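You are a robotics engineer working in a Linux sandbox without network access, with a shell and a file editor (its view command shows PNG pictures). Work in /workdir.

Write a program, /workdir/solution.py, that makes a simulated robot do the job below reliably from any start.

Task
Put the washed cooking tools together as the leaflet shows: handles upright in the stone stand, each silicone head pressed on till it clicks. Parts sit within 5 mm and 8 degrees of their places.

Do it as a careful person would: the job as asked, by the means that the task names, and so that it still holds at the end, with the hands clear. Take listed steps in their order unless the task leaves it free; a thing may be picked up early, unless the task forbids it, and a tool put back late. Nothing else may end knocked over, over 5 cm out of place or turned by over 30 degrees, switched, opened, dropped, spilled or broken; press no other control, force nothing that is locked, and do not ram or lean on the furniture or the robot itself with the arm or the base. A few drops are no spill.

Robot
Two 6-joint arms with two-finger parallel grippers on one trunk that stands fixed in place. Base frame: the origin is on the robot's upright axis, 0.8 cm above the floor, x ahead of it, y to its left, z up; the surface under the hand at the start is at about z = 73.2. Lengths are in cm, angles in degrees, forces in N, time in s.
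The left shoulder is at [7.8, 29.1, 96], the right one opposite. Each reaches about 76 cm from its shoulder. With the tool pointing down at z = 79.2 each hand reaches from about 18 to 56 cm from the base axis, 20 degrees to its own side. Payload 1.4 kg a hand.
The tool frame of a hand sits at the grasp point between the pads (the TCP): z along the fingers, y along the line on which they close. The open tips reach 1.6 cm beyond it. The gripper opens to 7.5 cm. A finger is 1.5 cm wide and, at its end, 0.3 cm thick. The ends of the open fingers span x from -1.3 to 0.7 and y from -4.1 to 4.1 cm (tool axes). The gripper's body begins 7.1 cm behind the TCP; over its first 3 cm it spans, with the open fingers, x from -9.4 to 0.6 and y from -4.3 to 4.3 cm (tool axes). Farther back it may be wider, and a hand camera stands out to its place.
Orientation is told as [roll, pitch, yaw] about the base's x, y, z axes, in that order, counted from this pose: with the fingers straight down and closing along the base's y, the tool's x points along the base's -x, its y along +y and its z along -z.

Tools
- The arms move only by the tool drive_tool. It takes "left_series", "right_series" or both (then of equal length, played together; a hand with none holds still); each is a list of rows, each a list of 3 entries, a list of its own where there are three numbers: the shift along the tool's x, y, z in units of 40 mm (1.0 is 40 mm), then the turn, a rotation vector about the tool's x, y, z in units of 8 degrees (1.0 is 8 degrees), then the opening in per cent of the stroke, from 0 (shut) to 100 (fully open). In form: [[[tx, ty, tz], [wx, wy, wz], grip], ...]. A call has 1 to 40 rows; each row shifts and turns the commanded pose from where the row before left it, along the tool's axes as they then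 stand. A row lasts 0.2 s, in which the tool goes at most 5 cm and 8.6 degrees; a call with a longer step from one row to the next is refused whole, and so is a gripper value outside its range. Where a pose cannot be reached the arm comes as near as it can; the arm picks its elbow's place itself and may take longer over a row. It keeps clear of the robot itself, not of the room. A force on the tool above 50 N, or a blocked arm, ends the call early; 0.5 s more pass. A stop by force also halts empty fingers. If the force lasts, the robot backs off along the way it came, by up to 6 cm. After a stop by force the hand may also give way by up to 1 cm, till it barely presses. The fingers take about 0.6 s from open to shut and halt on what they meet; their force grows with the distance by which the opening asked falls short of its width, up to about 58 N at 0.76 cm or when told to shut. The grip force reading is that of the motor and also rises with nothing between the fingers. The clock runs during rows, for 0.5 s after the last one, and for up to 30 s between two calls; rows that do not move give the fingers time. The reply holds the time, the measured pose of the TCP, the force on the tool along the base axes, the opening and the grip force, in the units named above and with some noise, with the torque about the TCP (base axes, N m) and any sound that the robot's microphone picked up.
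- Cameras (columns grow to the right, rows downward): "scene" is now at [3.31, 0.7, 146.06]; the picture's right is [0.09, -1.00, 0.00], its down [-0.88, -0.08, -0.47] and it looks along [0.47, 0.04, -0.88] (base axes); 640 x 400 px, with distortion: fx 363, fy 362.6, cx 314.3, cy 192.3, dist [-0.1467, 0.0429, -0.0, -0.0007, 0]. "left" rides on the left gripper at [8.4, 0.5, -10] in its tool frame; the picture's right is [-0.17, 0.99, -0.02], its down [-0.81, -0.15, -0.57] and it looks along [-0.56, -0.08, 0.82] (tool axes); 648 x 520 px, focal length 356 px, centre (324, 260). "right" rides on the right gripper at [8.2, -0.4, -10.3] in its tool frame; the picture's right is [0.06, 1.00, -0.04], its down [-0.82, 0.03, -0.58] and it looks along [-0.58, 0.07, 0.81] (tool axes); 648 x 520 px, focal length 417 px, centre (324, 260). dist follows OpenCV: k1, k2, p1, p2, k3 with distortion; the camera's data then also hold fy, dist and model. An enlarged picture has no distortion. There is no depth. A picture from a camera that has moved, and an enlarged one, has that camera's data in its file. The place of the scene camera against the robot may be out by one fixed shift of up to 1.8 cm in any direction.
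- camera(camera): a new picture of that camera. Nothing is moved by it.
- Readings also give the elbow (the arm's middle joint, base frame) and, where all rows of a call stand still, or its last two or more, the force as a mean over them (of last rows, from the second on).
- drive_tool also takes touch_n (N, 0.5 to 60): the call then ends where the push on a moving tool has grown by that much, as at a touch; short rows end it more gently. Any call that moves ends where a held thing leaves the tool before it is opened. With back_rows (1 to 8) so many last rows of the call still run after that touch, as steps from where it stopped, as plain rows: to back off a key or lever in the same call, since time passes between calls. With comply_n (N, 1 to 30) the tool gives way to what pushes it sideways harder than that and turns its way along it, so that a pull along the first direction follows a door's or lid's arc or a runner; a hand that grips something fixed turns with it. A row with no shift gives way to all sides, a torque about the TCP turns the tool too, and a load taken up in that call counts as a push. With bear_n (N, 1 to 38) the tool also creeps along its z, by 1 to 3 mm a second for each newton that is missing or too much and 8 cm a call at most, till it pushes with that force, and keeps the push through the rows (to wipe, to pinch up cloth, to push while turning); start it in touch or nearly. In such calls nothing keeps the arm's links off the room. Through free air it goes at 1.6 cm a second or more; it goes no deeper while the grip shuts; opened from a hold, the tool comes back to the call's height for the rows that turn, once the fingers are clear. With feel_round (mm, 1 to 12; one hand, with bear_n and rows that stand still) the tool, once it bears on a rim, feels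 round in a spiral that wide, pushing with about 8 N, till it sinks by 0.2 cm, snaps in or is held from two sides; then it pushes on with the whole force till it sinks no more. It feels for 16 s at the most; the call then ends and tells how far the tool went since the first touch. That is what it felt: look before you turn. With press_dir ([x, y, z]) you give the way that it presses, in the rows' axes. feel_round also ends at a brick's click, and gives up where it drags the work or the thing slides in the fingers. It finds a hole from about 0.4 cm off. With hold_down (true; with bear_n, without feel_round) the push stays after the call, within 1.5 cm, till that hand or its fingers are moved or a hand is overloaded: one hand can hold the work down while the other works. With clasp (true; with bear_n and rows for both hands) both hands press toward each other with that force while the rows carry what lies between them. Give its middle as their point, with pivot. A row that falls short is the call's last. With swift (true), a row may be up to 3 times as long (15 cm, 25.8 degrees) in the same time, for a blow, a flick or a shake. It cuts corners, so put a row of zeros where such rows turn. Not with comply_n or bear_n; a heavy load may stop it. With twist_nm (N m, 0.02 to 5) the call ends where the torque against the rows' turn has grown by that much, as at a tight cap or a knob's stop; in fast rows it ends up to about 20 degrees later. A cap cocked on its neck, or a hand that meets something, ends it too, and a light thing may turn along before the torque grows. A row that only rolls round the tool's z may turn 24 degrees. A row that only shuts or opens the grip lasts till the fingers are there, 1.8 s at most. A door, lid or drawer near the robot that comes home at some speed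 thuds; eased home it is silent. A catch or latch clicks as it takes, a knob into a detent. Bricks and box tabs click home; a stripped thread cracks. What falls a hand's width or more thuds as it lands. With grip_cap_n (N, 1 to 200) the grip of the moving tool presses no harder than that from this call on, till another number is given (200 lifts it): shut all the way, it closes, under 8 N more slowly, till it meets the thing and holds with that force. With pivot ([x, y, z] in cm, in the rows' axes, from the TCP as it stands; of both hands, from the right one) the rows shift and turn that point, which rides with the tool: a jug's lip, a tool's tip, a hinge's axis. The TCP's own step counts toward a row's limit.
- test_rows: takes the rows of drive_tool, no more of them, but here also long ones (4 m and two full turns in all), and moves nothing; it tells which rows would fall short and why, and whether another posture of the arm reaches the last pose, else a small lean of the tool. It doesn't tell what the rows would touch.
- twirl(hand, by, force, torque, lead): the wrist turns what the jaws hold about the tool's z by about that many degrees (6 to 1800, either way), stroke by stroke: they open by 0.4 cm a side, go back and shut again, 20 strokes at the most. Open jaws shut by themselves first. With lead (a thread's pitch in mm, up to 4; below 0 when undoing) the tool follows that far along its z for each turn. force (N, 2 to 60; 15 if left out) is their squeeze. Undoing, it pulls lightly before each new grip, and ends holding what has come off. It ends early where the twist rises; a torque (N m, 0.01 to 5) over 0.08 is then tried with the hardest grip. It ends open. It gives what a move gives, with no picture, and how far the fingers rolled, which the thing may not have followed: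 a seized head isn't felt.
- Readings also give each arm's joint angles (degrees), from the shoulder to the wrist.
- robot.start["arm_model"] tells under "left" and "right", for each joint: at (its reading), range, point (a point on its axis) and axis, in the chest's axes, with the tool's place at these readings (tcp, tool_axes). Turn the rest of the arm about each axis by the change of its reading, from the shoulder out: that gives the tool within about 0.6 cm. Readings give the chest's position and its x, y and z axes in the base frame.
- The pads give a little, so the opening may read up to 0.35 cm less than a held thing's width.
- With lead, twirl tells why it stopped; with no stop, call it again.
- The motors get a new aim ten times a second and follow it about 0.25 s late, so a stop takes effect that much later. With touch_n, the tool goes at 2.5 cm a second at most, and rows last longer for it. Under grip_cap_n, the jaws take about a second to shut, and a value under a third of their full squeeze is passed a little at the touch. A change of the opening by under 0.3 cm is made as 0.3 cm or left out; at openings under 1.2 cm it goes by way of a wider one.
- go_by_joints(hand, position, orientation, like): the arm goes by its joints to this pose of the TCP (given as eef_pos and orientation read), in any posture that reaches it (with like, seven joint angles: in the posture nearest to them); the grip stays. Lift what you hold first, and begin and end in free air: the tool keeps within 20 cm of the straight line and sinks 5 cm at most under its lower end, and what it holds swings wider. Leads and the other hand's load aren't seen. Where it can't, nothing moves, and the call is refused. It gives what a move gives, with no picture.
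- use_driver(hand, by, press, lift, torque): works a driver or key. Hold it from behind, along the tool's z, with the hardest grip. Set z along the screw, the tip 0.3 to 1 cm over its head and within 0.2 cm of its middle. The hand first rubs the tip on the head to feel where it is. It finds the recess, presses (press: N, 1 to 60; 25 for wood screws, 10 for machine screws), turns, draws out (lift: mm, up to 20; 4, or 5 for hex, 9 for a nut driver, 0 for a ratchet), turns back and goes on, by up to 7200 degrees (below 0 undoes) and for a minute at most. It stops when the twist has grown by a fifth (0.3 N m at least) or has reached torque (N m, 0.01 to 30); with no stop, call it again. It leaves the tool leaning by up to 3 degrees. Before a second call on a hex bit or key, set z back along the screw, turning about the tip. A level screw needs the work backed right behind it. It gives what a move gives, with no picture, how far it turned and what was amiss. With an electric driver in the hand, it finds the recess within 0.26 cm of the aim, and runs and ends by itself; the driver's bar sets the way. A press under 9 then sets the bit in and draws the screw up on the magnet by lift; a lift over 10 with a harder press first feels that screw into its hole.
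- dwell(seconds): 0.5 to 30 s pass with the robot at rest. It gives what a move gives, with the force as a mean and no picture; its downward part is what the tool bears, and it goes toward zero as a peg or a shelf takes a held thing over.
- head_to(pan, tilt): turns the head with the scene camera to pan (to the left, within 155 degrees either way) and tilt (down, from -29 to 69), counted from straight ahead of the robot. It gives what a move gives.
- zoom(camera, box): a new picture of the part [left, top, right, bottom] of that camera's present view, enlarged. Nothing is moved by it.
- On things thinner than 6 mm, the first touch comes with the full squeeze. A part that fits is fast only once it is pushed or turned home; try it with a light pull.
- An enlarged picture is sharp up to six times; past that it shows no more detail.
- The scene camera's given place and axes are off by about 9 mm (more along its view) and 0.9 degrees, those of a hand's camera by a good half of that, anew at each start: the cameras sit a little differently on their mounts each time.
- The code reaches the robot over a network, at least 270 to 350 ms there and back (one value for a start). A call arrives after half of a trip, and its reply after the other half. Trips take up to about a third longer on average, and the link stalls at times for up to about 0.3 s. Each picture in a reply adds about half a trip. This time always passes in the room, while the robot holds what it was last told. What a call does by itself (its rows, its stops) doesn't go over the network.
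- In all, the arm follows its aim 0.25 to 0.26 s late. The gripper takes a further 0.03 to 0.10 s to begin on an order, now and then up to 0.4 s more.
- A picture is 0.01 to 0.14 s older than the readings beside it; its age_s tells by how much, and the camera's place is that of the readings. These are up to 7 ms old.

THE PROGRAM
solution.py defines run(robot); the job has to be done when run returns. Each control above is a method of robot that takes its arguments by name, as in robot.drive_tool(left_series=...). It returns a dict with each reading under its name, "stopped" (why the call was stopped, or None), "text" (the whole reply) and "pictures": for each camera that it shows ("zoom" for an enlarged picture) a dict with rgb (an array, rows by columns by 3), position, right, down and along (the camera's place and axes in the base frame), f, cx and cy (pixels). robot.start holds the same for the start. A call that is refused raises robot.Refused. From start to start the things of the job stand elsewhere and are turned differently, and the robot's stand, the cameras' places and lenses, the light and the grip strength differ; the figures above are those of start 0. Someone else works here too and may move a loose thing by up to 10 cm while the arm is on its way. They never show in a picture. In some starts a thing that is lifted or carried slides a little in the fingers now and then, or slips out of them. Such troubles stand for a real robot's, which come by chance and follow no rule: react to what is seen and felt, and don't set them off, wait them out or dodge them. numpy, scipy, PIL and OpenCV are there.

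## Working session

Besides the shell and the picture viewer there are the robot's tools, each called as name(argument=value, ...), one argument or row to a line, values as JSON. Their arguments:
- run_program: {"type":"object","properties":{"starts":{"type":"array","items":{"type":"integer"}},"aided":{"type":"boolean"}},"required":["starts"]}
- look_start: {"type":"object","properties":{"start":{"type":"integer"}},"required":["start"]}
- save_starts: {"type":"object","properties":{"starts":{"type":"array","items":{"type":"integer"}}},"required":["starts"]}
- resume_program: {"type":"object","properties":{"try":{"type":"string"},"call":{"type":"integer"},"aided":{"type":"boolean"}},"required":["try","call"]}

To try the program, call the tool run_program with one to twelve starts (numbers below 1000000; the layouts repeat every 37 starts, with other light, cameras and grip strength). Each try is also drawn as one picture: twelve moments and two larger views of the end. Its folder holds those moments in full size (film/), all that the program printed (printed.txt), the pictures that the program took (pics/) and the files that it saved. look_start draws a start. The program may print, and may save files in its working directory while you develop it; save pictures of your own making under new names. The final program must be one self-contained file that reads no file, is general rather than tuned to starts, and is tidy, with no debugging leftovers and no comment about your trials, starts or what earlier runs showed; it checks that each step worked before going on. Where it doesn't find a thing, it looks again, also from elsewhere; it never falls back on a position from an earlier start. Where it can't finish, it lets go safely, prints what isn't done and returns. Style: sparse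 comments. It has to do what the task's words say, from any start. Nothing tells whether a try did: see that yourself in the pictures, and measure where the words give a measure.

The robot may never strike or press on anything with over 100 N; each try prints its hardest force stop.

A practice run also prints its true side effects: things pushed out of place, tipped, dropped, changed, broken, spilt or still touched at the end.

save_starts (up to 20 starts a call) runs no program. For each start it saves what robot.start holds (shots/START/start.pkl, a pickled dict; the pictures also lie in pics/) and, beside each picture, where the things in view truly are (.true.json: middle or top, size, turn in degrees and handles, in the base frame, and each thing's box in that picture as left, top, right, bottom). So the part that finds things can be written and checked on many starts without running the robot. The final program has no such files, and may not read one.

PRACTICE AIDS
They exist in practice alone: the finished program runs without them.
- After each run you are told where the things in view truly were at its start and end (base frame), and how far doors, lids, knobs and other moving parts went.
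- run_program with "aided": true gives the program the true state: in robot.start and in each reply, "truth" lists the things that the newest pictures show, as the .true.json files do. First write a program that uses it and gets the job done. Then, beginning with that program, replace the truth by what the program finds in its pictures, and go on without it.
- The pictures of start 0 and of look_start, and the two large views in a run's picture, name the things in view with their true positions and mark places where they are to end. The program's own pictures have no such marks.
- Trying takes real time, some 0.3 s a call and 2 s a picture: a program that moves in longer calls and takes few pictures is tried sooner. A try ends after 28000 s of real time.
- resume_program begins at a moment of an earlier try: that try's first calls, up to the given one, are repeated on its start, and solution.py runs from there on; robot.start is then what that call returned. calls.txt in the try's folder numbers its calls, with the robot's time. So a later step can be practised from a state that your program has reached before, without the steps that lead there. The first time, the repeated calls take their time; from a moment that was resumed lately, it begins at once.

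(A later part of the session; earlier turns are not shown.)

```bash
cd /workdir && cat src/view.py src/world.py
```

```text
from shapes import *

# ---- Pictures ----

# Hue span (degrees) and least strength of each colour, in log(R/G), log(G/B).
HUES = {"pink": (-50, 26, 0.22), "green": (110, 178, 0.14), "yellow": (54, 96, 0.22),
        "blue": (186, 245, 0.14), "handle": (15, 80, 0.1)}


def camera_pose(picture):
    u, _, v = np.linalg.svd(np.column_stack([picture["right"], picture["down"], picture["along"]]))
    return pose(u @ v, picture["position"])


def chroma(rgb):
    log = np.log(rgb + 6.0)
    return log[..., :2] - log[..., 1:]


def ramp(x, low, high):
    return np.clip((x - low) / (high - low), 0.0, 1.0)


def sample(image, points):
    return cv2.remap(image, np.asarray(points, np.float32), None, cv2.INTER_LINEAR, borderMode=cv2.BORDER_REPLICATE)


def likeness(rgb, cast, colour):
    """How well each pixel suits that colour, from 0 to 1."""
    c, light = chroma(rgb) - np.float32(cast), rgb.mean(-1)
    strength = np.hypot(c[..., 0], c[..., 1])
    if colour is None:
        return np.ones_like(light)
    if colour == "grey":
        return ramp(strength, 0.45, 0.25) * ramp(light, 15, 45)
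    low, high, least = HUES[colour]
    off = abs((np.degrees(np.arctan2(c[..., 1], c[..., 0])) - (low + high) / 2 + 180) % 360 - 180)
    like = ramp(off - (high - low) / 2, 10, 0) * ramp(strength * (1 + 1.5 * ramp(light, 150, 230)), least / 2, least)
    return np.maximum(like, ramp(light, 200, 230)) * ramp(light, 20, 55) if colour == "handle" else like


class View:
    """A picture free of distortion, with its camera's data and the arms' readings."""

    def __init__(self, picture, camera, world):
        self.camera, self.nominal, self.f = camera, camera_pose(picture), picture["f"]
        self.centre = np.array([picture["cx"], picture["cy"]]) - 0.5
        self.joints, self.opening, self.cast = dict(world.joints), dict(world.opening), world.cast[camera]
        rgb = np.ascontiguousarray(picture["rgb"][..., :3])
        if "dist" in picture:
            K = np.array([[self.f, 0, self.centre[0]], [0, self.f, self.centre[1]], [0, 0, 1]])
            rgb = cv2.undistort(rgb, K, np.array(picture["dist"], float))
        self.rgb = cv2.GaussianBlur(rgb.astype(np.float32), (0, 0), 0.8)
        self.size = np.array(rgb.shape[1::-1])
        self.lab = cv2.cvtColor((self.rgb / 255.0) ** 0.8, cv2.COLOR_RGB2Lab) * np.float32([0.6, 1.0, 1.0])

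    def project(self, points):
        return points[..., :2] / np.maximum(points[..., 2:], 0.5) * self.f + self.centre

    def rays(self, pixels):
        return np.insert((np.asarray(pixels) - self.centre) / self.f, 2, 1.0, axis=-1)

    def shows(self, pixels, border=4):
        return ((pixels > border) & (pixels < self.size - 1 - border)).all(-1)

    def edges(self, colour, pixels, normals, reach):
        """Offset along each normal to the likeliest edge, and how clear that edge is."""
        steps = np.arange(-2 * int(reach) - 8, 2 * int(reach) + 9) / 2
        lines = pixels[:, None] + steps[:, None] * normals[:, None]
        along = (normals[:, ::-1] * [1, -1])[:, None]
        profile, rgb = (sum(sample(image, lines + k * along) for k in (-2, 0, 2)) / 3 for image in (self.lab, self.rgb))
        slope, steps, like = norm(profile[:, 8:-4] - profile[:, 4:-8]), steps[6:-6], likeness(rgb, self.cast, colour)
        score = slope / (slope + 6) * np.exp(-0.5 * (steps / reach) ** 2)
        score *= (0.15 + 0.85 * like[:, :-12]) * (1 - 0.35 * like[:, 12:])
        peak = (slope[:, 1:-1] >= slope[:, :-2]) & (slope[:, 1:-1] >= slope[:, 2:])
        i, j = np.arange(len(pixels)), (score[:, 1:-1] * peak).argmax(1) + 1
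        a, b, c = slope[i, j - 1], slope[i, j], slope[i, j + 1]
        offset = steps[j] + 0.25 * np.clip((c - a) / np.maximum(2 * b - a - c, 1e-6), -1, 1)
        return offset, ramp(b, 1.5, 6.0) * peak[i, j - 1] * (0.3 + 0.7 * like[i, j])


class EdgeMaps:
    """Edge strength with a colour on the inside, for 16 outward directions, in a shrunk picture."""

    def __init__(self, view, colour, shrink):
        lab, rgb = (cv2.resize(image, None, fx=1 / shrink, fy=1 / shrink, interpolation=cv2.INTER_AREA)
                    for image in (view.lab, view.rgb))
        gx, gy = cv2.Scharr(lab, -1, 1, 0) / 16, cv2.Scharr(lab, -1, 0, 1) / 16
        xx, xy, yy = (np.einsum("ijk,ijk->ij", a, b) for a, b in ((gx, gx), (gx, gy), (gy, gy)))
        self.shrink, self.like, self.maps = shrink, likeness(rgb, view.cast, colour), []
        for angle in np.arange(16, dtype=np.float32) * np.float32(np.pi / 8):
            c, s = np.cos(angle), np.sin(angle)
            across = np.maximum(c * c * xx + 2 * c * s * xy + s * s * yy, 0)
            edge = np.maximum(np.sqrt(across) - 1.3 * np.sqrt(np.maximum(xx + yy - across, 0)) - 1, 0)
            inner = cv2.warpAffine(self.like, np.float32([[1, 0, 1.7 * c], [0, 1, 1.7 * s]]), xx.shape[::-1])
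            edge = edge / (edge + 5) * (0.1 + 0.9 * inner)
            self.maps.append(0.3 * edge + 0.7 * cv2.dilate(edge, np.ones((3, 3))))

    def slide(self, pixels, normals, reach):
        """Scores of an outline for all shifts within reach, and those shifts."""
        r = int(np.ceil(reach / self.shrink))
        cells = np.round((pixels + 0.5) / self.shrink - 0.5).astype(int)
        ways = np.round(np.arctan2(normals[:, 1], normals[:, 0]) * 8 / np.pi).astype(int) % 16
        total = np.zeros((2 * r + 1, 2 * r + 1), np.float32)
        for (x, y), way in zip(cells.tolist(), ways.tolist()):
            x0, y0 = max(x - r, 0), max(y - r, 0)
            patch = self.maps[way][y0:max(y + r + 1, 0), x0:max(x + r + 1, 0)]
            total[y0 - y + r:y0 - y + r + patch.shape[0], x0 - x + r:x0 - x + r + patch.shape[1]] += patch
        steps = np.arange(-r, r + 1) * self.shrink
        return total.ravel() / max(len(cells), 1), np.stack(np.meshgrid(steps, steps), -1).reshape(-1, 2)


def thin_out(normals, count):
    """Indices of some outline points; those that face a rare way are favoured."""
    if not len(normals):
        return np.zeros(0, int)
    run = np.cumsum((normals @ normals[::4].T > 0.85).sum(1).clip(1) ** -0.5)
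    return np.unique(np.searchsorted(run, (np.arange(count) + 0.5) / count * run[-1]))
from view import *

# ---- What is known: one Kalman filter over the robot's errors and the things' poses ----

SLACK = np.diag([0.1, 0.1, 0.1, 0.25, 0.25, 0.25]) ** 2
LINK_SHARES = np.vstack([np.linspace(np.eye(7)[a], np.eye(7)[b], n) for a, b, n in ((1, 2, 5), (3, 4, 7), (5, 6, 3))])
LINK_RADII = np.array([5, 4.5, 4.5, 4.5, 5.5, 5, 4.2, 3.8, 3.8, 3.8, 3.8, 4.4, 3.6, 3.6, 3.6])[:, None]


class World:
    def __init__(self, start):
        self.value, self.index, self.P = {}, {}, np.zeros((0, 0))
        self.holder, self.joints, self.opening = {}, {}, {}
        self.cast = {camera: np.zeros(2) for camera in ("scene", *SIDE)}
        self.assume("scale", np.ones(1), np.diag([0.05]) ** 2)
        self.assume("scene", np.eye(4), spread([1.2, 1.2, 1.8], 0.8))
        for hand in SIDE:
            mount = inv(read_pose(start, hand)) @ camera_pose(start["pictures"][hand])
            self.assume((hand, "eye"), mount, spread(0.4, 0.35))
            self.assume((hand, "offset"), np.zeros(6), np.diag([0.7, 0.7, 0.7, 2.3, 2.3, 2.8]) ** 2)
            self.assume((hand, "base"), np.zeros(3), np.eye(3))
            self.assume((hand, "sag"), np.array([0.035, 0.08]), np.diag([0.04, 0.25]) ** 2)
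            self.assume((hand, "slack"), np.zeros(6), SLACK)
            self.joints[hand], self.opening[hand] = ik(hand, read_pose(start, hand)), start[hand + "_gripper_width"]

    def assume(self, key, value, covariance):
        if key not in self.index:
            self.index[key] = slice(len(self.P), len(self.P) + len(covariance))
            self.P = block_diag(self.P, covariance)
        at = self.index[key]
        self.value[key], self.P[at], self.P[:, at] = value, 0.0, 0.0
        self.P[at, at] = covariance

    def put(self, name, T, cm, degrees, holder=None, pivot=np.eye(4)):
        """Takes a thing to be at a pose on its holder, give or take so much along and about the pivot's axes."""
        self.holder[name] = holder
        self.assume(name, T, spread(cm, degrees, pivot))

    def blur(self, key, covariance):
        self.P[self.index[key], self.index[key]] += covariance

    def read(self, reply):
        for hand in SIDE:
            q, at = ik(hand, read_pose(reply, hand)), self.index[hand, "slack"]
            kept = np.exp(-norm(q - self.joints[hand]) / 60)
            self.value[hand, "slack"] = self.value[hand, "slack"] * kept
            self.P[at] *= kept
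            self.P[:, at] *= kept
            self.blur((hand, "slack"), SLACK * (1 - kept ** 2))
            self.joints[hand], self.opening[hand] = q, reply[hand + "_gripper_width"]

    @property
    def scale(self):
        return self.value["scale"][0]

    @property
    def table(self):
        return self.value["stand"][2, 3] - STAND_HEIGHT * self.scale

    def size(self, shape):
        return self.scale if shape.scaled else 1.0

    def joint_error(self, hand, q, fresh=True):
        """True less read joint angles, and how they depend on the state."""
        terms = {"offset": np.eye(6), "slack": np.eye(6) * fresh,
                 "sag": weight_torques(hand, q)[:, None] * np.repeat(np.eye(2), 3, 0)}
        J = np.zeros((6, len(self.P)))
        for key, term in terms.items():
            J[:, self.index[hand, key]] = term
        return sum(term @ self.value[hand, key] for key, term in terms.items()), J

    def frame(self, name, view=None):
        """Pose of a hand or thing, and how it depends on the state."""
        if name in SIDE:
            q = (view or self).joints[name]
            error, J = self.joint_error(name, q, norm(q - self.joints[name]) < 2)
            J = jacobian(name, q + error, -self.value[name, "base"]) @ J
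            J[:3, self.index[name, "base"]] = np.eye(3)
            return shift(self.value[name, "base"]) @ fk(name, q + error), J
        if name is None:
            return np.eye(4), np.zeros((6, len(self.P)))
        return self.mounted(name, *self.frame(self.holder[name], view))

    def mounted(self, key, T, J):
        J[:, self.index[key]] = adjoint(T @ self.value[key])
        return T @ self.value[key], J

    def eye(self, view):
        if view.camera in SIDE:
            return self.mounted((view.camera, "eye"), *self.frame(view.camera, view))
        return self.mounted("scene", view.nominal, np.zeros((6, len(self.P))))

    def place(self, name):
        return self.frame(name)[0]

    def doubt(self, name, other, point):
        """The level direction in which a point is least sure between two things, as long as the deviation."""
        J = (adjoint(shift(-point)) @ (self.frame(name)[1] - self.frame(other)[1]))[:2]
        variances, directions = np.linalg.eigh(J @ self.P @ J.T)
        return np.append(directions[:, 1], 0) * np.sqrt(variances[1])

    def hand_to(self, name, holder):
        """From now on the thing moves with that hand or thing, or with none."""
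        (T, J), (base, base_J), at = self.frame(name), self.frame(holder), self.index[name]
        F = np.eye(len(self.P))
        F[at] = adjoint(inv(T)) @ (J - base_J)
        self.value[name], self.holder[name], self.P = inv(base) @ T, holder, F @ self.P @ F.T

    def lying(self):
        return [name for name, holder in self.holder.items() if holder not in SIDE]

    def held(self, hand):
        return next((name for name, holder in self.holder.items() if holder == hand), None)

    def correct(self, step):
        for key, at in self.index.items():
            if self.value[key].ndim == 1:
                self.value[key] = self.value[key] + step[at]
                continue
            self.value[key], A = self.value[key] @ nudge(step[at]), adjoint(inv(nudge(step[at])))
            self.P[at] = A @ self.P[at]
            self.P[:, at] = self.P[:, at] @ A.T

    def gripper(self, hand, opening=None):
        return gripper_spheres(self.opening[hand] if opening is None else opening, self.value[hand, "eye"][:3, 3])

    def reach(self, hand, T):
        """Joint readings at which the tool truly has these poses, but for sag and slack."""
        return ik(hand, shift(-self.value[hand, "base"]) @ T) - self.value[hand, "offset"]

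    def spheres(self, hand, q, on_tool):
        points, _, T = links(hand, q + self.value[hand, "offset"])
        centres = LINK_SHARES @ points
        arm = np.concatenate([centres, np.broadcast_to(LINK_RADII, centres.shape[:-1] + (1,))], -1)
        return np.concatenate([arm, carry(T, on_tool)], -2) + np.append(self.value[hand, "base"], 0)

    def boxes(self, names):
        """Poses and half sizes of these things' boxes."""
        poses, halves = [np.zeros((0, 4, 4))], [np.zeros((0, 3))]
        for name in names:
            boxes = SHAPES[name].boxes * self.size(SHAPES[name])
            poses.append(self.place(name) @ shift(boxes[:, 0]))
            halves.append(boxes[:, 1])
        return np.concatenate(poses), np.concatenate(halves)


def hidden(lens, points, spheres, boxes):
    """Which points a sphere or box hides from the lens."""
    rays, centres = points - lens, spheres[:, :3] - lens
    along, lengths = rays @ centres.T, dot(rays, rays)[:, None]
    t = np.clip(along / lengths, 0, 1)
    behind = (dot(centres, centres) - 2 * t * along + t * t * lengths < (spheres[:, 3] + 0.25) ** 2).any(1)
    back, halves = inv(boxes[0]), boxes[1][:, None] + 0.08
    origin = apply(back, lens[None])
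    way = apply(back, points) - origin + 1e-9
    near, far = (-np.sign(way) * halves - origin) / way, (np.sign(way) * halves - origin) / way
    return behind | (near.max(2).clip(0) < far.min(2).clip(None, 1)).any(0)


class Sight:
    """A thing's outline in one view, as it depends on seven corrections: shift, turn and size."""

    def __init__(self, world, view, name):
        self.view, self.shape = view, Fingers(view.opening[name]) if name in SIDE else SHAPES[name]
        (self.lens, lens_J), (T, J) = world.eye(view), world.frame(name, view)
        self.M, self.size = inv(self.lens) @ T, world.size(self.shape)
        self.B = np.vstack([adjoint(inv(T)) @ (J - lens_J), np.eye(1, len(world.P)) * self.shape.scaled])
        self.noise = block_diag(spread(0.02, 0.15), (0.01 if isinstance(self.shape, Part) else 0.003) ** 2)
        if view.camera in SIDE and norm(view.joints[view.camera] - world.joints[view.camera]) >= 2:
            A = adjoint(inv(T)) @ jacobian(view.camera, view.joints[view.camera])
            self.noise[:6, :6] += A @ SLACK @ A.T
        self.spheres = np.vstack([world.spheres(hand, view.joints[hand], world.gripper(hand, view.opening[hand])[
            2 * len(FINGER_SPHERES) * (hand == name):-5 if hand == view.camera else None]) for hand in SIDE])
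        self.boxes = world.boxes(thing for thing in world.holder if thing not in (name, "board", "leaflet"))
        self.trace(np.zeros(7))

    def trace(self, d):
        M, size = self.M @ nudge(d), self.size + d[6]
        points, normals = self.shape.contour(self.view, M @ np.diag([size, size, size, 1]))
        keep = thin_out(normals, min(170, len(normals) // 2))
        keep = keep[~hidden(self.lens[:3, 3], apply(self.lens @ M, points[keep] * size), self.spheres, self.boxes)]
        self.points, self.normals, self.at = points[keep], normals[keep], d.copy()
        arms = self.points @ M[:3, :3].T
        seen = arms * size + M[:3, 3]
        moves = np.concatenate([np.broadcast_to(self.M[:3, :3].T, (len(keep), 3, 3)),
                                np.cross(M[:3, :3].T, arms[:, None] * size), arms[:, None]], 1)
        self.pixels, self.zoom = self.view.project(seen), self.view.f / seen[:, 2]
        self.D = (moves[..., :2] - moves[..., 2:] * (seen[:, :2] / seen[:, 2:])[:, None]) * self.zoom[:, None, None]
        self.A = dot(self.D, self.normals[:, None])

    def sweep(self, C):
        """Coarse search over the outline's shift and its likeliest change of form; gives offsets and their grain."""
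        mean = self.D.mean(0)
        root = np.linalg.cholesky(C)
        form = np.einsum("nkc,kj->ncj", self.D - mean, root).reshape(-1, 7)
        _, sizes, modes = np.linalg.svd(form / np.sqrt(len(self.D)), full_matrices=False)
        mode = root @ modes[0]
        rest = mean.T @ (C - np.outer(mode, mode)) @ mean + np.eye(2)
        reach = min(3.5 * np.sqrt(np.linalg.eigvalsh(rest)[1]), 250)
        shrink = int(np.clip(max(reach / 30, min(sizes[1], self.zoom.mean() / 4)), 2, 8))
        maps, few, best = EdgeMaps(self.view, self.shape.colour, shrink), slice(None, None, len(self.D) // 70 + 1), []
        count = int(min(3 * sizes[0] / shrink, 8))
        for amount in np.arange(-count, count + 1) * 3 / max(count, 1):
            moved = np.einsum("nkc,k->nc", self.D, mode * amount)
            scores, shifts = maps.slide((self.pixels + moved)[few], self.normals[few], reach)
            scores = scores - 0.006 * (amount ** 2 + dot(shifts @ inv(rest), shifts))
            best.append((scores.max(), dot(moved + shifts[scores.argmax()], self.normals)))
        return max(best, key=lambda found: found[0])[1], shrink


class Fit:
    """The pose of one thing that best suits its outlines in some views."""

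    def __init__(self, world, views, name, rounds=5):
        self.world, self.quality, self.qualities, self.surprise = world, 0.0, [], 0.0
        self.sights = [s for s in (Sight(world, view, name) for view in views) if len(s.points) >= 20]
        self.count = sum(len(s.points) for s in self.sights)
        if not self.sights:
            return
        self.B = np.vstack([s.B for s in self.sights])
        self.S = self.B @ world.P @ self.B.T + block_diag(*[s.noise for s in self.sights])
        self.slots = [slice(7 * i, 7 * i + 7) for i in range(len(self.sights))]
        self.d, self.C = np.zeros(len(self.S)), self.S
        grains = [self.locate(s, at) for s, at in zip(self.sights, self.slots)]
        for n in range(rounds):
            self.refine([3 * grain * 0.6 ** n for grain in grains])
        self.surprise, self.gain = self.d @ inv(self.S) @ self.d, world.P @ self.B.T @ inv(self.S)
        self.quality = np.average(self.qualities, weights=[len(s.points) + 1 for s in self.sights])

    def locate(self, s, at):
        if self.d[at].any():
            s.trace(self.d[at])
        if len(s.points) < 10 or dot(s.A @ self.C[at, at], s.A).max() < 6:
            return 2
        offsets, grain = s.sweep(self.C[at, at])
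        H, g, weight = np.zeros_like(self.S), np.zeros(len(self.S)), 10 / len(offsets) / grain ** 2
        H[at, at], g[at] = weight * s.A.T @ s.A, weight * s.A.T @ offsets
        self.C = inv(inv(self.C) + H)
        self.d = self.d + self.C @ g
        return grain

    def refine(self, reaches):
        found, self.qualities = [], [0.0] * len(self.sights)
        for n, (s, at, reach) in enumerate(zip(self.sights, self.slots, reaches)):
            s.trace(self.d[at])
            if len(s.points) >= 10:
                sigma = np.hypot(0.5, 0.025 * s.zoom)
                offsets, clear = s.view.edges(s.shape.colour, s.pixels, s.normals, max(reach, 3.5 * sigma.mean(), 3))
                found.append((n, s, at, offsets + s.A @ s.at, clear, sigma, np.maximum(sigma, reach / 5)))
        for _ in range(3):
            H, g = inv(self.S), np.zeros(len(self.S))
            for n, s, at, target, clear, sigma, width in found:
                miss = target - s.A @ self.d[at]
                weights = clear / (1 + (miss / width / 3) ** 2) ** 2 / width ** 2 * min(1, 40 / len(miss))
                H[at, at] += s.A.T @ (s.A * weights[:, None])
                g[at] += s.A.T @ (weights * target)
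                s.good = ramp(clear, 0.1, 0.5) * ramp(abs(miss) / sigma, 3.5, 2)
                self.qualities[n] = s.good.mean()
            self.C = inv(H)
            self.d = self.C @ g

    def accept(self):
        P = self.world.P - self.gain @ (self.S - self.C) @ self.gain.T
        self.world.P = (P + P.T) / 2
        self.world.correct(self.gain @ self.d)
```

```bash
cd /workdir && cat src/space.py src/rig.py
```

```text
from world import *

# ---- Keeping clear ----

TABLE_GUESS = 73.7
SWING = np.array([0.9, 0.9, 0.8, 0.55, 0.5, 0.3])
RANDOM = np.random.default_rng(0)


class Trouble(Exception):
    pass


def box_gaps(spheres, boxes):
    """Distance of each sphere from the nearest box."""
    back, halves = np.float32(inv(boxes[0])), np.float32(boxes[1])
    centres = np.float32(spheres[..., :3]).reshape(-1, 3).T
    x, y, z = (abs(back[:, i, :3] @ centres + back[:, i, 3:]) - halves[:, i:i + 1] for i in range(3))
    gaps = np.sqrt(x.clip(0) ** 2 + y.clip(0) ** 2 + z.clip(0) ** 2) + np.maximum(np.maximum(x, y), z).clip(None, 0)
    return gaps.min(0, initial=99).reshape(spheres.shape[:-1]) - spheres[..., 3]


def sphere_gap(a, b):
    p, q = a[..., :3], b[..., :3]
    squares = dot(p, p)[..., :, None] + dot(q, q)[..., None, :] - 2 * p @ np.swapaxes(q, -1, -2)
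    return (np.sqrt(squares.clip(0)) - a[..., :, None, 3] - b[..., None, :, 3]).min((-1, -2))


def slab(low, high):
    return shift([(np.add(low, high)) / 2]), np.array([np.subtract(high, low) / 2])


def joined(*boxes):
    return tuple(np.concatenate(column) for column in zip(*boxes))


def surroundings(world, ignore=(), floor=0.0):
    """Boxes of the table (raised by floor), the trunk, the edge of the work area and all that lies about."""
    table, middle = (world.table, world.value["stand"][1, 3]) if "stand" in world.holder else (TABLE_GUESS, 0.0)
    free = world.lying()
    racks = [(pose(p=[world.value[name][:3, 3] - UP * (0.6 * world.scale + 2)]), np.array([[11.0, 8.0, 2.0]]))
             for name in free if name in HANDLES and abs(world.value[name][2, 2]) < 0.04]
    return joined(slab((0, -150, 0), (200, 150, table + floor)), slab((-40, -7, 0), (9, 7, 170)),
                  slab((-40, -42, 0), (13, 42, 90)), slab((-40, -200, 0), (200, min(middle - 68, -55), 200)),
                  world.boxes(name for name in free if name not in ignore), *racks)


def laden(world, hand):
    name = world.held(hand)
    load = [carry(world.value[name], SHAPES[name].spheres * world.scale)] if name else []
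    return np.vstack(load + [world.gripper(hand)])


class Space:
    """Clearance of one arm from some boxes, from itself and, if asked, from the other arm as it stands."""

    def __init__(self, world, hand, boxes, on_tool=None, alone=False):
        self.world, self.hand, self.boxes, other = world, hand, boxes, OTHER[hand]
        self.on_tool = laden(world, hand) if on_tool is None else on_tool
        self.other = None if alone else world.spheres(other, world.joints[other], laden(world, other))

    def gap(self, q):
        spheres = self.world.spheres(self.hand, q, self.on_tool)
        gap = np.minimum(box_gaps(spheres[..., 2:, :], self.boxes).min(-1),
                         sphere_gap(spheres[..., :10, :], spheres[..., len(LINK_RADII):, :]))
        return gap if self.other is None else np.minimum(gap, sphere_gap(spheres, self.other))

    def passes(self, a, b, margin):
        line = np.linspace(a, b, int(norm((b - a) * SWING) / np.clip(margin, 0.7, 2)) + 2)
        return all(self.gap(q).min() >= margin for q in (line[len(line) // 8::len(line) // 4 + 1], line))

    def path(self, goal):
        """Corners of a free way in joint space, by two trees that grow toward each other."""
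        start = self.world.joints[self.hand]
        tightest = self.gap(np.array([start, goal])).min()
        margin = min(2.5, tightest - 0.2 * abs(tightest) - 0.01)
        if self.passes(start, goal, margin):
            return [start, goal]
        low = np.maximum(np.minimum(start, goal) - [30, 35, 35, 70, 70, 70], LIMITS[:, 0] + 9)
        high = np.minimum(np.maximum(start, goal) + [30, 25, 25, 70, 70, 70], LIMITS[:, 1] - 9)
        trees = [[[start]], [[goal]]]

        def nearest(tree, q):
            return tree[norm((np.array([branch[-1] for branch in tree]) - q) * SWING).argmin()]

        for n in range(1500):
            q = RANDOM.uniform(low, high)
            branch = nearest(trees[n % 2], q)
            q = branch[-1] + (q - branch[-1]) * min(1, RANDOM.uniform(4, 25) / norm((q - branch[-1]) * SWING))
            if self.passes(branch[-1], q, margin):
                trees[n % 2].append(branch + [q])
                rest = nearest(trees[1 - n % 2], q)
                if self.passes(q, rest[-1], margin):
                    return self.shortened((branch + [q] + rest[::-1])[::1 - 2 * (n % 2)], margin)
        raise Trouble(f"no free way for the {self.hand} arm")

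    def shortened(self, corners, margin):
        for _ in range(3):
            fine = [q for a, b in zip(corners, corners[1:]) for q in np.linspace(a, b, 4)[1:]]
            corners = corners[:1]
            while fine:
                n = next((n for n in range(len(fine) - 1, 0, -1) if self.passes(corners[-1], fine[n], margin)), 0)
                corners, fine = corners + [fine[n]], fine[n + 1:]
            corners.reverse()
        return corners[::-1]


def way_out(world, hand):
    """The end of a short straight move that gets a hand clear, unless it is clear already."""
    T, space = world.place(hand), Space(world, hand, surroundings(world))
    best = space.gap(world.joints[hand]), None
    if best[0] < 2:
        for way in unit([UP, -T[:3, 2], UP - T[:3, 2]]):
            poses = shift(np.outer(np.linspace(0.5, 6, 12), way)) @ T
            joints = world.reach(hand, poses)
            gaps = space.gap(joints)
            if leeway(joints).min() > 1 and (gaps.mean() + 3 * gaps.min()) / 4 > best[0]:
                best = (gaps.mean() + 3 * gaps.min()) / 4, poses[-1]
    return best[1]


def viewpoint(world, hand, targets, nearest, cost, floor=7.0, shun=None):
    """Joint angles from which the hand's camera sees the targets; cost(joints, lines of sight) chooses among them."""
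    n, middle, other = 8000, targets.mean(0), OTHER[hand]
    azimuth, slope = RANDOM.uniform(0, 360, n), RANDOM.uniform(5, 85, n)
    R = turn(UP, azimuth) @ turn(LEFT, 90 + slope) @ turn(UP, RANDOM.uniform(0, 360, n))
    lenses = pose(R @ turn(AHEAD, -17), middle - R[..., 2] * RANDOM.uniform(nearest, 50, (n, 1)))
    q = world.reach(hand, lenses @ inv(world.value[hand, "eye"]))
    usable = leeway(q) > 10
    q, lenses = q[usable], lenses[usable]
    space = Space(world, hand, surroundings(world, floor=floor))
    spheres = world.spheres(other, world.joints[other], world.gripper(other)) if shun is None else shun
    boxes = world.boxes(name for name in world.lying()
                        if name != "board" and box_gaps(np.append(middle, 0)[None], world.boxes([name]))[0] > 1)
    found = []
    for rank, i in enumerate(np.argsort(cost(q, middle - lenses[:, :3, 3]))):
        if space.gap(q[i]) > 3 and sphere_gap(world.spheres(hand, q[i], space.on_tool), spheres) > 6:
            found.append((hidden(lenses[i, :3, 3], targets, spheres, boxes).mean() + rank / len(q) / 2, i))
            if len(found) >= 60 or min(found)[0] <= rank / len(q) / 2:
                break
    return q[min(found)[1]] if found else None
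from space import *

# ---- Moving the arms and taking pictures ----

PARKED = {hand: ik(hand, pose(turn(UP, 20 * side) @ turn(LEFT, -20) @ DOWN, (31, 42 * side, 100)))
          for hand, side in SIDE.items()}

FLEX = np.array([0, 0, 0, 0.1, 0.1, 0.1])


class Rig:
    def __init__(self, robot, world):
        self.robot, self.world, self.reply = robot, world, robot.start
        self.aim = dict(world.joints)
        self.grip = dict(world.opening)
        self.plain = {camera: View(picture, camera, world) for camera, picture in robot.start["pictures"].items()}

    def drive(self, hand, joints):
        """Plays one row for each set of joint angles."""
        for first in range(0, len(joints), 40):
            chunk = np.array([self.aim[hand], *joints[first:first + 40]])
            poses = fk(hand, chunk)
            rows = [[(step[:3, 3] / 4).tolist(), (np.degrees(rotvec(step)) / 8).tolist(),
                     float(np.clip(self.grip[hand] / STROKE * 100, 0, 100))] for step in inv(poses[:-1]) @ poses[1:]]
            self.reply = self.robot.drive_tool(**{hand + "_series": rows})
            self.world.read(self.reply)
            self.aim[hand] = self.world.joints[hand] if self.reply["stopped"] else chunk[-1]
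            if self.reply["stopped"]:
                raise Trouble(f"the {hand} arm was stopped: {self.reply['stopped']}")

    def follow(self, hand, joints, pace=1.0):
        """Goes along a chain of joint angles, easing in and out."""
        fine = np.vstack([np.linspace(a, b, 12) for a, b in zip([self.aim[hand], *joints], joints)])
        poses = fk(hand, fine)
        cm, degrees = apart(poses[:-1], poses[1:])
        run = np.r_[0, np.cumsum(np.max([cm / 3.6, degrees / 7.6, abs(np.diff(fine, axis=0)).max(1) / 9], 0) / pace)]
        for count in itertools.count(1):
            steps = np.minimum(np.arange(count) + 1, count - np.arange(count)).clip(0, 3) / 3
            if steps.sum() >= run[-1]:
                break
        at = np.cumsum(steps) / steps.sum() * run[-1]
        self.drive(hand, np.column_stack([np.interp(at, run, column) for column in fine.T]))

    def travel(self, hand, goal, floor=5.0):
        if abs(goal - self.world.joints[hand]).max() > 2:
            self.follow(hand, Space(self.world, hand, surroundings(self.world, floor=floor)).path(goal)[1:])
            cm, degrees = apart(fk(hand, goal), fk(hand, self.world.joints[hand]))
            if cm > 0.7 or degrees > 2:
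                self.aim[hand] = self.world.joints[hand]

    def park(self, *hands, floor=7.0):
        for hand in hands or sorted(SIDE, key=lambda hand: bool(self.world.held(hand))):
            self.travel(hand, PARKED[hand], floor)
            if not self.world.held(hand):
                self.grip[hand] = STROKE

    def readings(self, hand, poses):
        """Joint readings for true poses near the present one."""
        world = self.world
        return world.reach(hand, poses) + world.joints[hand] - world.reach(hand, world.place(hand))

    def glide(self, hand, goal, pace=0.35):
        """Goes in a straight line to a true pose."""
        here = self.world.place(hand)
        cm, degrees = apart(here, goal)
        joints = self.readings(hand, between(here, goal, np.linspace(0, 1, int(2 * cm + degrees / 2) + 2)))
        if leeway(joints).min() < min(leeway(joints[0]), 0) - 0.5:
            raise Trouble(f"the {hand} arm does not reach")
        self.follow(hand, joints[1:], pace)

    def astray(self, hand, wanted, point):
        """Shift of a point of the tool, and turn, from the present joints to the wanted ones."""
        now = self.world.joints[hand]
        here, goal = fk(hand, now - FLEX * (self.aim[hand] - now)), fk(hand, wanted)
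        return apply(goal, point) - apply(here, point), rotvec(goal @ inv(here))

    def steer(self, hand, wanted, point, down=None, newtons=0.0):
        """One small step toward the wanted joints; or only toward their plumb line, going down or pushing harder."""
        now, (offset, twist) = self.world.joints[hand], self.astray(hand, wanted, point)
        step = 0.75 * np.r_[offset, unit(twist) * max(norm(twist) - np.radians(0.4), 0)]
        if down is not None:
            step[2] = -down
        J = jacobian(hand, now, apply(fk(hand, now), point))
        self.follow(hand, [self.aim[hand] + np.linalg.solve(J, step).clip(-4, 4) + lead(hand, now, point) * newtons], 0.5)

    def settle(self, hand, goal, point=(0, 0, 0), within=0.12):
        self.glide(hand, goal, 0.3)
        wanted = self.readings(hand, goal)
        for _ in range(5):
            if norm(self.astray(hand, wanted, point)[0]) > within:
                self.steer(hand, wanted, point)

    def fingers(self, hand, opening):
        self.grip[hand] = opening
        self.drive(hand, [self.aim[hand]] * 2)

    def turn_head(self, pan, tilt):
        self.world.read(self.robot.head_to(pan=pan, tilt=tilt))
        self.look("scene")

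    def look(self, camera, point=None, radius=None):
        """A new picture: the whole view, or enlarged to that radius about a point."""
        if point is None:
            self.plain[camera] = View(self.robot.camera(camera=camera)["pictures"][camera], camera, self.world)
            return self.plain[camera]
        plain = self.plain[camera]
        seen = apply(inv(self.lens(camera)), point)
        middle = plain.project(seen)
        if seen[2] < 3 or not plain.shows(middle):
            return None
        half = plain.size * np.clip(radius * plain.f / seen[2] / plain.size[1], 1 / 12, 0.499)
        middle = np.clip(middle, half, plain.size - half)
        reply = self.robot.zoom(camera=camera, box=np.round([*(middle - half), *(middle + half)]).tolist())
        return View(reply["pictures"]["zoom"], camera, self.world)

    def looks(self, cameras, point, radius):
        return [view for view in (self.look(camera, point, radius) for camera in cameras) if view]

    def lens(self, camera):
        if camera in SIDE:
            return self.world.place(camera) @ self.world.value[camera, "eye"]
        return self.world.eye(self.plain[camera])[0]
```

```bash
cd /workdir && cat src/find.py src/route.py
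```

```text
from rig import *

# ---- Finding things ----

FLAT = turn(AHEAD, 90)
# Places on the leaflet's face, in mm from its top left corner.
STEP_ICONS = [(295, 35), (397, 35), (93, 161), (195, 161)]
FINISHED_ROW = [(230, 186), (250, 189), (270, 192), (290, 198)]


def on_level(world, view, pixels, height):
    lens = world.eye(view)[0]
    rays = view.rays(pixels) @ lens[:3, :3].T
    return lens[:3, 3] + rays * (height - lens[2, 3]) / np.minimum(rays[..., 2:], -0.01)


def measure(world, views, name, least=0.65):
    fit = Fit(world, views, name)
    if fit.quality >= least:
        fit.accept()
    return fit.quality >= least


def best_fit(world, views, name, guesses, cm, degrees, least):
    """Tries each guess and puts the thing where it fits best, if that is good enough."""
    trial, tried = copy.deepcopy(world), []
    for guess in guesses:
        trial.put(name, guess, cm, degrees)
        fit = Fit(trial, views, name)
        score = fit.quality * ramp(fit.count, -100, 60) - 0.002 * fit.surprise
        if score >= least:
            tried.append((score, guess @ nudge(fit.gain[trial.index[name]] @ fit.d)))
    if tried:
        world.put(name, max(tried, key=lambda entry: entry[0])[1], cm, degrees)
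    return bool(tried)


def stand_guesses(world, view):
    """Poses at which four dark spots lie evenly in a row on grey."""
    plain = cv2.morphologyEx(view.rgb, cv2.MORPH_CLOSE, np.ones((int(view.f / 22) | 1,) * 2))
    dark = (view.rgb.mean(2) < 0.6 * plain.mean(2)) & (likeness(plain, chroma(plain) / 2, "grey") > 0.5)
    _, _, stats, centres = cv2.connectedComponentsWithStats(np.uint8(dark))
    spots = on_level(world, view, centres[1:][stats[1:, 4] > (view.f / 140) ** 2], TABLE_GUESS + STAND_HEIGHT)
    rows = []
    for a, b in itertools.combinations(spots, 2):
        if 0.82 < norm(a - b) / (3 * PITCH) < 1.18:
            miss = max(norm(spots - a - (b - a) * share).min() for share in (1 / 3, 2 / 3))
            rows.append((miss, pose(turn(UP, np.degrees(np.arctan2(*(b - a)[1::-1])) % 180 - 180), (a + b) / 2)))
    return [T for miss, T in sorted(rows, key=lambda row: row[0])[:8] if miss < 0.8]


def balance_white(world, view):
    top = np.array([[x, y, 0] for x in np.linspace(-13, 13, 14) for y in (-2.4, 2.4)]) * world.scale
    pixels = view.project(apply(inv(world.eye(view)[0]) @ world.place("stand"), top))
    world.cast[view.camera][:] = np.median(chroma(sample(view.rgb, pixels[None])[0]), 0) - [0.02, 0.05]


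def scan(world, views, name, turns, places, reach):
    """Slides a thing's outline, turned in each way, about each place; gives poses, the best first."""
    shape, found = SHAPES[name], []
    size = np.diag([world.size(shape)] * 3 + [1])
    backs = [inv(world.eye(view)[0]) for view in views]
    seen = np.array([apply(back, places) for back in backs])
    room = np.array([(view.size / 2 - abs(view.project(p) - view.size / 2)).min(1) / view.f * p[:, 2].clip(0)
                     for view, p in zip(views, seen)])
    for n, view in enumerate(views):
        mine = np.flatnonzero((room.argmax(0) == n) & (room[n] > 0))
        if not len(mine):
            continue
        maps = EdgeMaps(view, shape.colour, max(1, round(view.f / np.median(seen[n, mine, 2]) * shape.grain)))
        for i, R in itertools.product(mine, turns):
            M = backs[n] @ pose(R, places[i]) @ size
            points, normals = shape.contour(view, M)
            few = thin_out(normals, 48)
            if len(few) > 30:
                scores, shifts = maps.slide(view.project(apply(M, points[few])), normals[few], reach * view.f / M[2, 3])
                square = scores.reshape(-1, round(len(scores) ** 0.5))
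                peaks = np.flatnonzero((square >= cv2.dilate(square, np.ones((9, 9)))) & (square > 0.15))
                peaks = peaks[np.argsort(-scores[peaks])[:4]]
                spots = on_level(world, view, view.project(seen[n, i]) + shifts[peaks], places[i][2])
                found += [(score, pose(R, spot)) for score, spot in zip(scores[peaks], spots)]
    return sorted(found, key=lambda entry: -entry[0])


def grid(xs, ys, height):
    return np.array([[x, y, height] for x in xs for y in ys], float)


def distinct(found, count):
    kept = []
    for _, T in found[:400]:
        if len(kept) < count and all(cm > 1.5 or degrees > 25 for cm, degrees in (apart(T, other) for other in kept)):
            kept.append(T)
    return kept


def spot_leaflet(world, view):
    places = grid((62, 74, 86), range(-30, 31, 15), world.table + SHEET[0, 2])
    found = scan(world, [view], "leaflet", turn(UP, np.arange(-130, -49, 4)), places, 9)
    return best_fit(world, [view], "leaflet", distinct(found, 8), [1.5, 1.5, 0.1], [0.5, 0.1, 4], 0.45)


def read_leaflet(world, view):
    """The heads in the order of the steps 3 to 6, and in their order along the finished stand."""
    corners = view.project(apply(inv(world.eye(view)[0]) @ world.place("leaflet"), SHEET))
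    flatten = cv2.getPerspectiveTransform(np.float32(corners), np.float32((SQUARE[:, :2] + 1) * [210, 141]))
    sheet = cv2.warpPerspective(view.rgb, flatten, (420, 282))
    cast = np.median(chroma(sheet).reshape(-1, 2), 0)
    likes = {name: cv2.blur(likeness(sheet, cast, name) * norm(chroma(sheet) - cast).clip(0, 0.6), (13, 25)) for name in HEADS}
    return [max(itertools.permutations(HEADS), key=lambda order: sum(likes[name][y, x] for name, (x, y) in zip(order, spots)))
            for spots in (STEP_ICONS, FINISHED_ROW)]


def spot_board(world, views, near):
    places = grid(near[0] + [-6, 6], near[1] + [-6, 6], world.table + BOARD_HEIGHT * world.scale)
    found = scan(world, views[:3], "board", turn(UP, np.arange(0, 90, 3)), places, 7)
    if best_fit(world, views, "board", distinct(found, 5), [0.7, 0.7, 0.1], [0.1, 0.1, 3], 0.5):
        measure(world, views, "board", 0.5)


def spot_parts(world, views, names, xs, ys):
    """Rough poses of parts of one kind, from their outlines."""
    shape, yaws = SHAPES[names[0]], turn(UP, np.arange(0, 360, 15))
    if names[0] in HANDLES:
        found = scan(world, views, names[0], turn(UP, np.arange(0, 180, 3)) @ FLAT, grid(xs, ys, world.table + 2), 7)
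    else:
        lying = np.concatenate([yaws @ FLAT, yaws @ FLAT @ turn(UP, 90)])
        found = scan(world, views, names[0], lying, grid(xs, ys, world.table + 1.6), 7)
        found += scan(world, views, names[0], yaws[:12], grid(xs, ys, world.table + 1 + shape.length / 2), 7)
    for name in names:
        taken = world.boxes(other for other in world.holder if other != "board")
        free = [(score, T) for score, T in sorted(found, key=lambda entry: -entry[0])[:600]
                if (box_gaps(carry(T, shape.spheres[::3] * world.scale), taken) < 0).mean() < 0.3]
        guesses = [T @ pose(turn(LEFT, flip)) for T in distinct(free, 6) for flip in (0, 180)[:1 + (T[2, 2] < 0.5)]]
        best_fit(world, views, name, guesses, 0.5, [4, 4, 10], 0.45)


def pin_down(world, views, name):
    """Refines a rough pose from several sides, trying each end and each face up."""
    T = world.place(name)
    if T[2, 2] > 0.7:
        upright = pose(turn(UP, np.degrees(np.arctan2(T[1, 0], T[0, 0]))), T[:3, 3])
        guesses, degrees = upright @ pose(turn(UP, np.arange(0, 180, 30))), [1.5, 1.5, 12]
    else:
        level = pose(turn(UP, np.degrees(np.arctan2(T[0, 2], -T[1, 2]))) @ FLAT, T[:3, 3])
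        rolls, degrees = ((0, 90), [4, 3, 2]) if name in HANDLES else (range(0, 180, 30), [7, 6, 12])
        guesses = [level @ pose(turn(LEFT, flip) @ turn(UP, roll)) for flip in (0, 180) for roll in rolls]
    if best_fit(world, views, name, guesses, 0.8, degrees, 0.4) and measure(world, views, name, 0.65):
        return True
    world.holder.pop(name, None)
    return False
from find import *

# ---- Choosing grasps and hand-overs ----

BACK_OFF = 6.5
SWAP_COST = 2.0
# Where a part may be held: closing axis, height from its lower end, cost.
HOLDS = {"handle": [(axis, height, 0.0) for axis in (AHEAD, LEFT) for height in (3, 6, 9, 12, 14.6)],
         "head": [(AHEAD, 1.1, 0.0), (LEFT, 1.2, 0.1), (LEFT, 5.7, 0.5), (LEFT, 6.7, 0.5), (LEFT, 7.7, 0.8),
                  (AHEAD, 5.9, 1.2), (AHEAD, 7.0, 1.4)]}


def padded(spheres):
    """The gripper with room to spare, more of it away from the fingertips."""
    return spheres + np.outer(np.clip(0.17 - 0.08 * spheres[:, 2], 0, 1), [0, 0, 0, 1])


class Grasp:
    """A tool pose in a part's frame, with the width that it grips and the opening that it needs."""

    def __init__(self, world, name, T, cost=0.0):
        x, y, z = apply(inv(T), SHAPES[name].skin * world.scale).T
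        back = np.interp(-z, -FINGER[:, 0], FINGER[:, 2], right=-9.4)
        self.pose, self.cost = T, cost
        self.width, passing, at_pads = (2 * abs(y[where]).max(initial=0) for where in (
            (z < 1.3) & (x < 0.7) & (x > back), (z < 1.9) & (x < 1.3) & (x > back - 0.6), np.hypot(x, z - 0.6) < 1.1))
        self.opening = min(STROKE, passing + 1.5)
        self.sound = self.width < at_pads + 0.15 and not ((z < -5.5) & (x < 2)).any()
        self.open, self.shut = world.gripper("left", self.opening), world.gripper("left", self.width)
        self.swept = carry(T @ shift(np.outer([0, 2.5, 5], -UP)), self.open).reshape(-1, 4)

    def among(self, poses):
        return any(norm(np.divide(apart(self.pose, T), [1.5, 20])) < 1 for T in poses)

    def suits(self, other):
        return all(sphere_gap(a.swept[:n], carry(b.pose, b.shut)) > 0.8
                   for n in (len(self.open), None) for a, b in ((self, other), (other, self)))


def hold_poses(world, name, shallow=0.0):
    pad = np.array([-0.3 + 0.55 * shallow, 0, 0.3 + shallow])
    for (axis, height, cost), lean, flip in itertools.product(
            HOLDS["handle" if name in HANDLES else "head"], range(-180, 180, 15), (1, -1)):
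        way = turn(axis, lean) @ -UP
        R = np.column_stack([np.cross(flip * axis, way), flip * axis, way])
        yield pose(R, UP * (height - SHAPES[name].length / 2) * world.scale - R @ pad), cost


def foot(world, name):
    return -UP * SHAPES[name].length / 2 * world.scale


def overlap(world, name):
    return (HOLE_DEPTH if name in HANDLES else TENON) * world.scale


class Router:
    """Finds the cheapest way for a part from where it is to its seat, with up to two hand-overs."""

    def __init__(self, world, name, seat, ease=0.0):
        self.world, self.name, self.ease = world, name, ease
        self.seats = seat @ pose(turn(UP, [0, 180]))
        self.boxes = surroundings(world, ignore=[name])
        self.body = SHAPES[name].spheres * world.scale
        self.grasps = [g for g in (Grasp(world, name, *hold) for hold in hold_poses(world, name)) if g.sound]
        places = RANDOM.uniform((29, -16, world.table + 12), (50, 16, world.table + 38), (5000, 3))
        self.spots = pose(Rotation.random(len(places), RANDOM).as_matrix(), places)
        self.spot_costs = 0.025 * (places[:, 2] - world.table - 12) + 0.06 * (38 - places[:, 0]).clip(0)
        self.ending, self.room, self.onward = map(functools.cache, (self.ending, self.room, self.onward))

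    def clearance(self, hand, legs, boxes):
        """Least leeway and least gap over legs of tool poses, each with the spheres that ride on the tool."""
        joints = [self.world.reach(hand, poses) for poses, _ in legs]
        room = min(leeway(q).min() for q in joints) + 3 * self.ease
        if room < 5:
            return room, -1.0
        return room, min(Space(self.world, hand, boxes, on_tool, alone=True).gap(q).min()
                         for q, (_, on_tool) in zip(joints, legs))

    def ending(self, hand, grasp):
        return min(self.seating(hand, grasp, seat) for seat in self.seats)

    def seating(self, hand, grasp, seat):
        """Cost of setting the part into its seat with this hand and grasp."""
        T = seat @ grasp.pose
        q = self.world.reach(hand, T)
        if leeway(q) < 0 or self.name in HEADS and leeway(q + (32 - 10 * self.ease) * lead(hand, q, (0, 0, 0))) < 0:
            return np.inf
        shut, opened = (padded(self.world.gripper(hand, width)) for width in (grasp.width, grasp.opening))
        room, gap = self.clearance(hand, [
            (shift(np.outer(np.linspace(0, overlap(self.world, self.name) + 2.5, 4), UP)) @ T, shut),
            (T @ shift(np.outer(np.linspace(0, BACK_OFF, 4), -UP)), opened)], self.boxes)
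        if gap < 0.15 - 0.4 * self.ease:
            return np.inf
        lever = norm((T[:3, 2] * 20 + T[:3, 0] * 4.4)[:2])
        return 1.5 * grasp.cost + lever / 20 + ramp(T[2, 0], -0.2, 0.6) + 6 / room + 0.2 / (gap + 0.5)

    def room(self, hand, grasp):
        return leeway(self.world.reach(hand, self.spots @ grasp.pose))

    def meeting(self, hand, given, taken):
        """Cost and pose of the part for passing it from this hand to the other."""
        room = np.minimum(self.room(hand, given), self.room(OTHER[hand], taken)) + 3 * self.ease
        costs = self.spot_costs + 10 / room.clip(0.1)
        order = [i for i in np.argsort(costs)[:48] if room[i] > 9]
        for batch in (order[first:first + 8] for first in range(0, len(order), 8)):
            fine, arms = box_gaps(carry(self.spots[batch], self.body), self.boxes).min(1) > 4, []
            for side, grasp in ((hand, given), (OTHER[hand], taken)):
                q = self.world.reach(side, self.spots[batch] @ grasp.pose @ shift([[[0, 0, 0]], [-UP * BACK_OFF]]))
                arms.append(self.world.spheres(side, q, self.world.gripper(side)[2 * len(FINGER_SPHERES):]))
                fine &= (leeway(q) > 5).all(0) & (Space(self.world, side, self.boxes, self.world.gripper(side),
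                                                       alone=True).gap(q) > 3 - self.ease).all(0)
            for a, b in (arms, arms[::-1]):
                fine &= (sphere_gap(a, b[0]) > 2.5).all(0)
            if fine.any():
                return costs[batch[fine.argmax()]], self.spots[batch[fine.argmax()]]
        return np.inf, None

    def onward(self, hand, grasp, swaps):
        """Cost from this grasp on, and the next hand-over (pose of the part, other grasp) if there is one."""
        best = self.ending(hand, grasp), None
        if swaps:
            hopes = [self.ending(OTHER[hand], g) if swaps == 1 else g.cost + SWAP_COST + 3 for g in self.grasps]
            for hope, taken in sorted(zip(hopes, self.grasps), key=lambda entry: entry[0]):
                if SWAP_COST + 0.8 + hope >= best[0]:
                    break
                if grasp.suits(taken):
                    cost, spot = self.meeting(hand, grasp, taken)
                    if swaps > 1 and spot is not None:
                        hope = taken.cost + self.onward(OTHER[hand], taken, 1)[0]
                    if SWAP_COST + cost + hope < best[0]:
                        best = SWAP_COST + cost + hope, (spot, taken)
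        return best

    def picks(self):
        """Ways to take the part up: cost, hand, grasp."""
        lying, found = self.world.place(self.name), {}
        for shallow, hand in itertools.product((0, 0.2, 0.4, 0.55, 0.7, 0.85), SIDE):
            holds = list(hold_poses(self.world, self.name, shallow))
            poses = lying @ np.array([T for T, _ in holds])
            for n in np.flatnonzero((leeway(self.world.reach(hand, poses)) > 2) & (poses[:, 2, 2] < 0)):
                if (hand, n) in found or not (grasp := Grasp(self.world, self.name, *holds[n])).sound:
                    continue
                shut, opened = (padded(self.world.gripper(hand, width)) for width in (grasp.width, grasp.opening))
                room, gap = self.clearance(hand, [(poses[n] @ shift(np.outer([0, 1, 3, BACK_OFF], -UP)), opened),
                                                  (shift(np.outer([0, 3, 6], UP)) @ poses[n], shut)], self.boxes)
                if gap > -0.25 * self.ease:
                    found[hand, n] = grasp.cost / 2 + 2.5 * shallow ** 3 + 4 / room, hand, grasp
        return sorted(found.values(), key=lambda pick: pick[0])

    def resting(self, hand, grasp):
        """A tool pose at which the part is as low as can be over a free piece of the table."""
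        spots = pose(self.spots[:, :3, :3], self.spots[:, :3, 3] * [1, 3, 0] + [8, 0, self.world.table + 0.4])
        spots[:, 2, 3] -= (spots[:, 2, :3] @ SHAPES[self.name].vertices.T).min(1) * self.world.scale
        spots = spots[leeway(self.world.reach(hand, spots @ grasp.pose)) > 10]
        things, opened = self.world.boxes(self.world.lying()), padded(self.world.gripper(hand, grasp.opening))
        for spot in spots[np.argsort(spots[:, 2, 3])]:
            T = spot @ grasp.pose
            way = np.array([T, shift(UP * 6) @ T, T @ shift(-UP * BACK_OFF)])
            if box_gaps(carry(spot, self.body), things).min() > 5 and self.clearance(hand, [(way, opened)], self.boxes)[1] > 0:
                return T
        raise Trouble(f"no room to lay {self.name} down")

    def first_grasp(self, shunned=()):
        picks = [pick for pick in self.picks() if not pick[2].among(shunned)]
        for swaps in (1, 2):
            routes = []
            for cost, hand, grasp in picks:
                rest = self.onward(hand, grasp, swaps if len(routes) < 12 // swaps ** 2 else 0)[0]
                routes += [(cost + rest, hand, grasp)] * bool(np.isfinite(rest))
            if routes:
                return min(routes, key=lambda route: route[0])
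        return None
```

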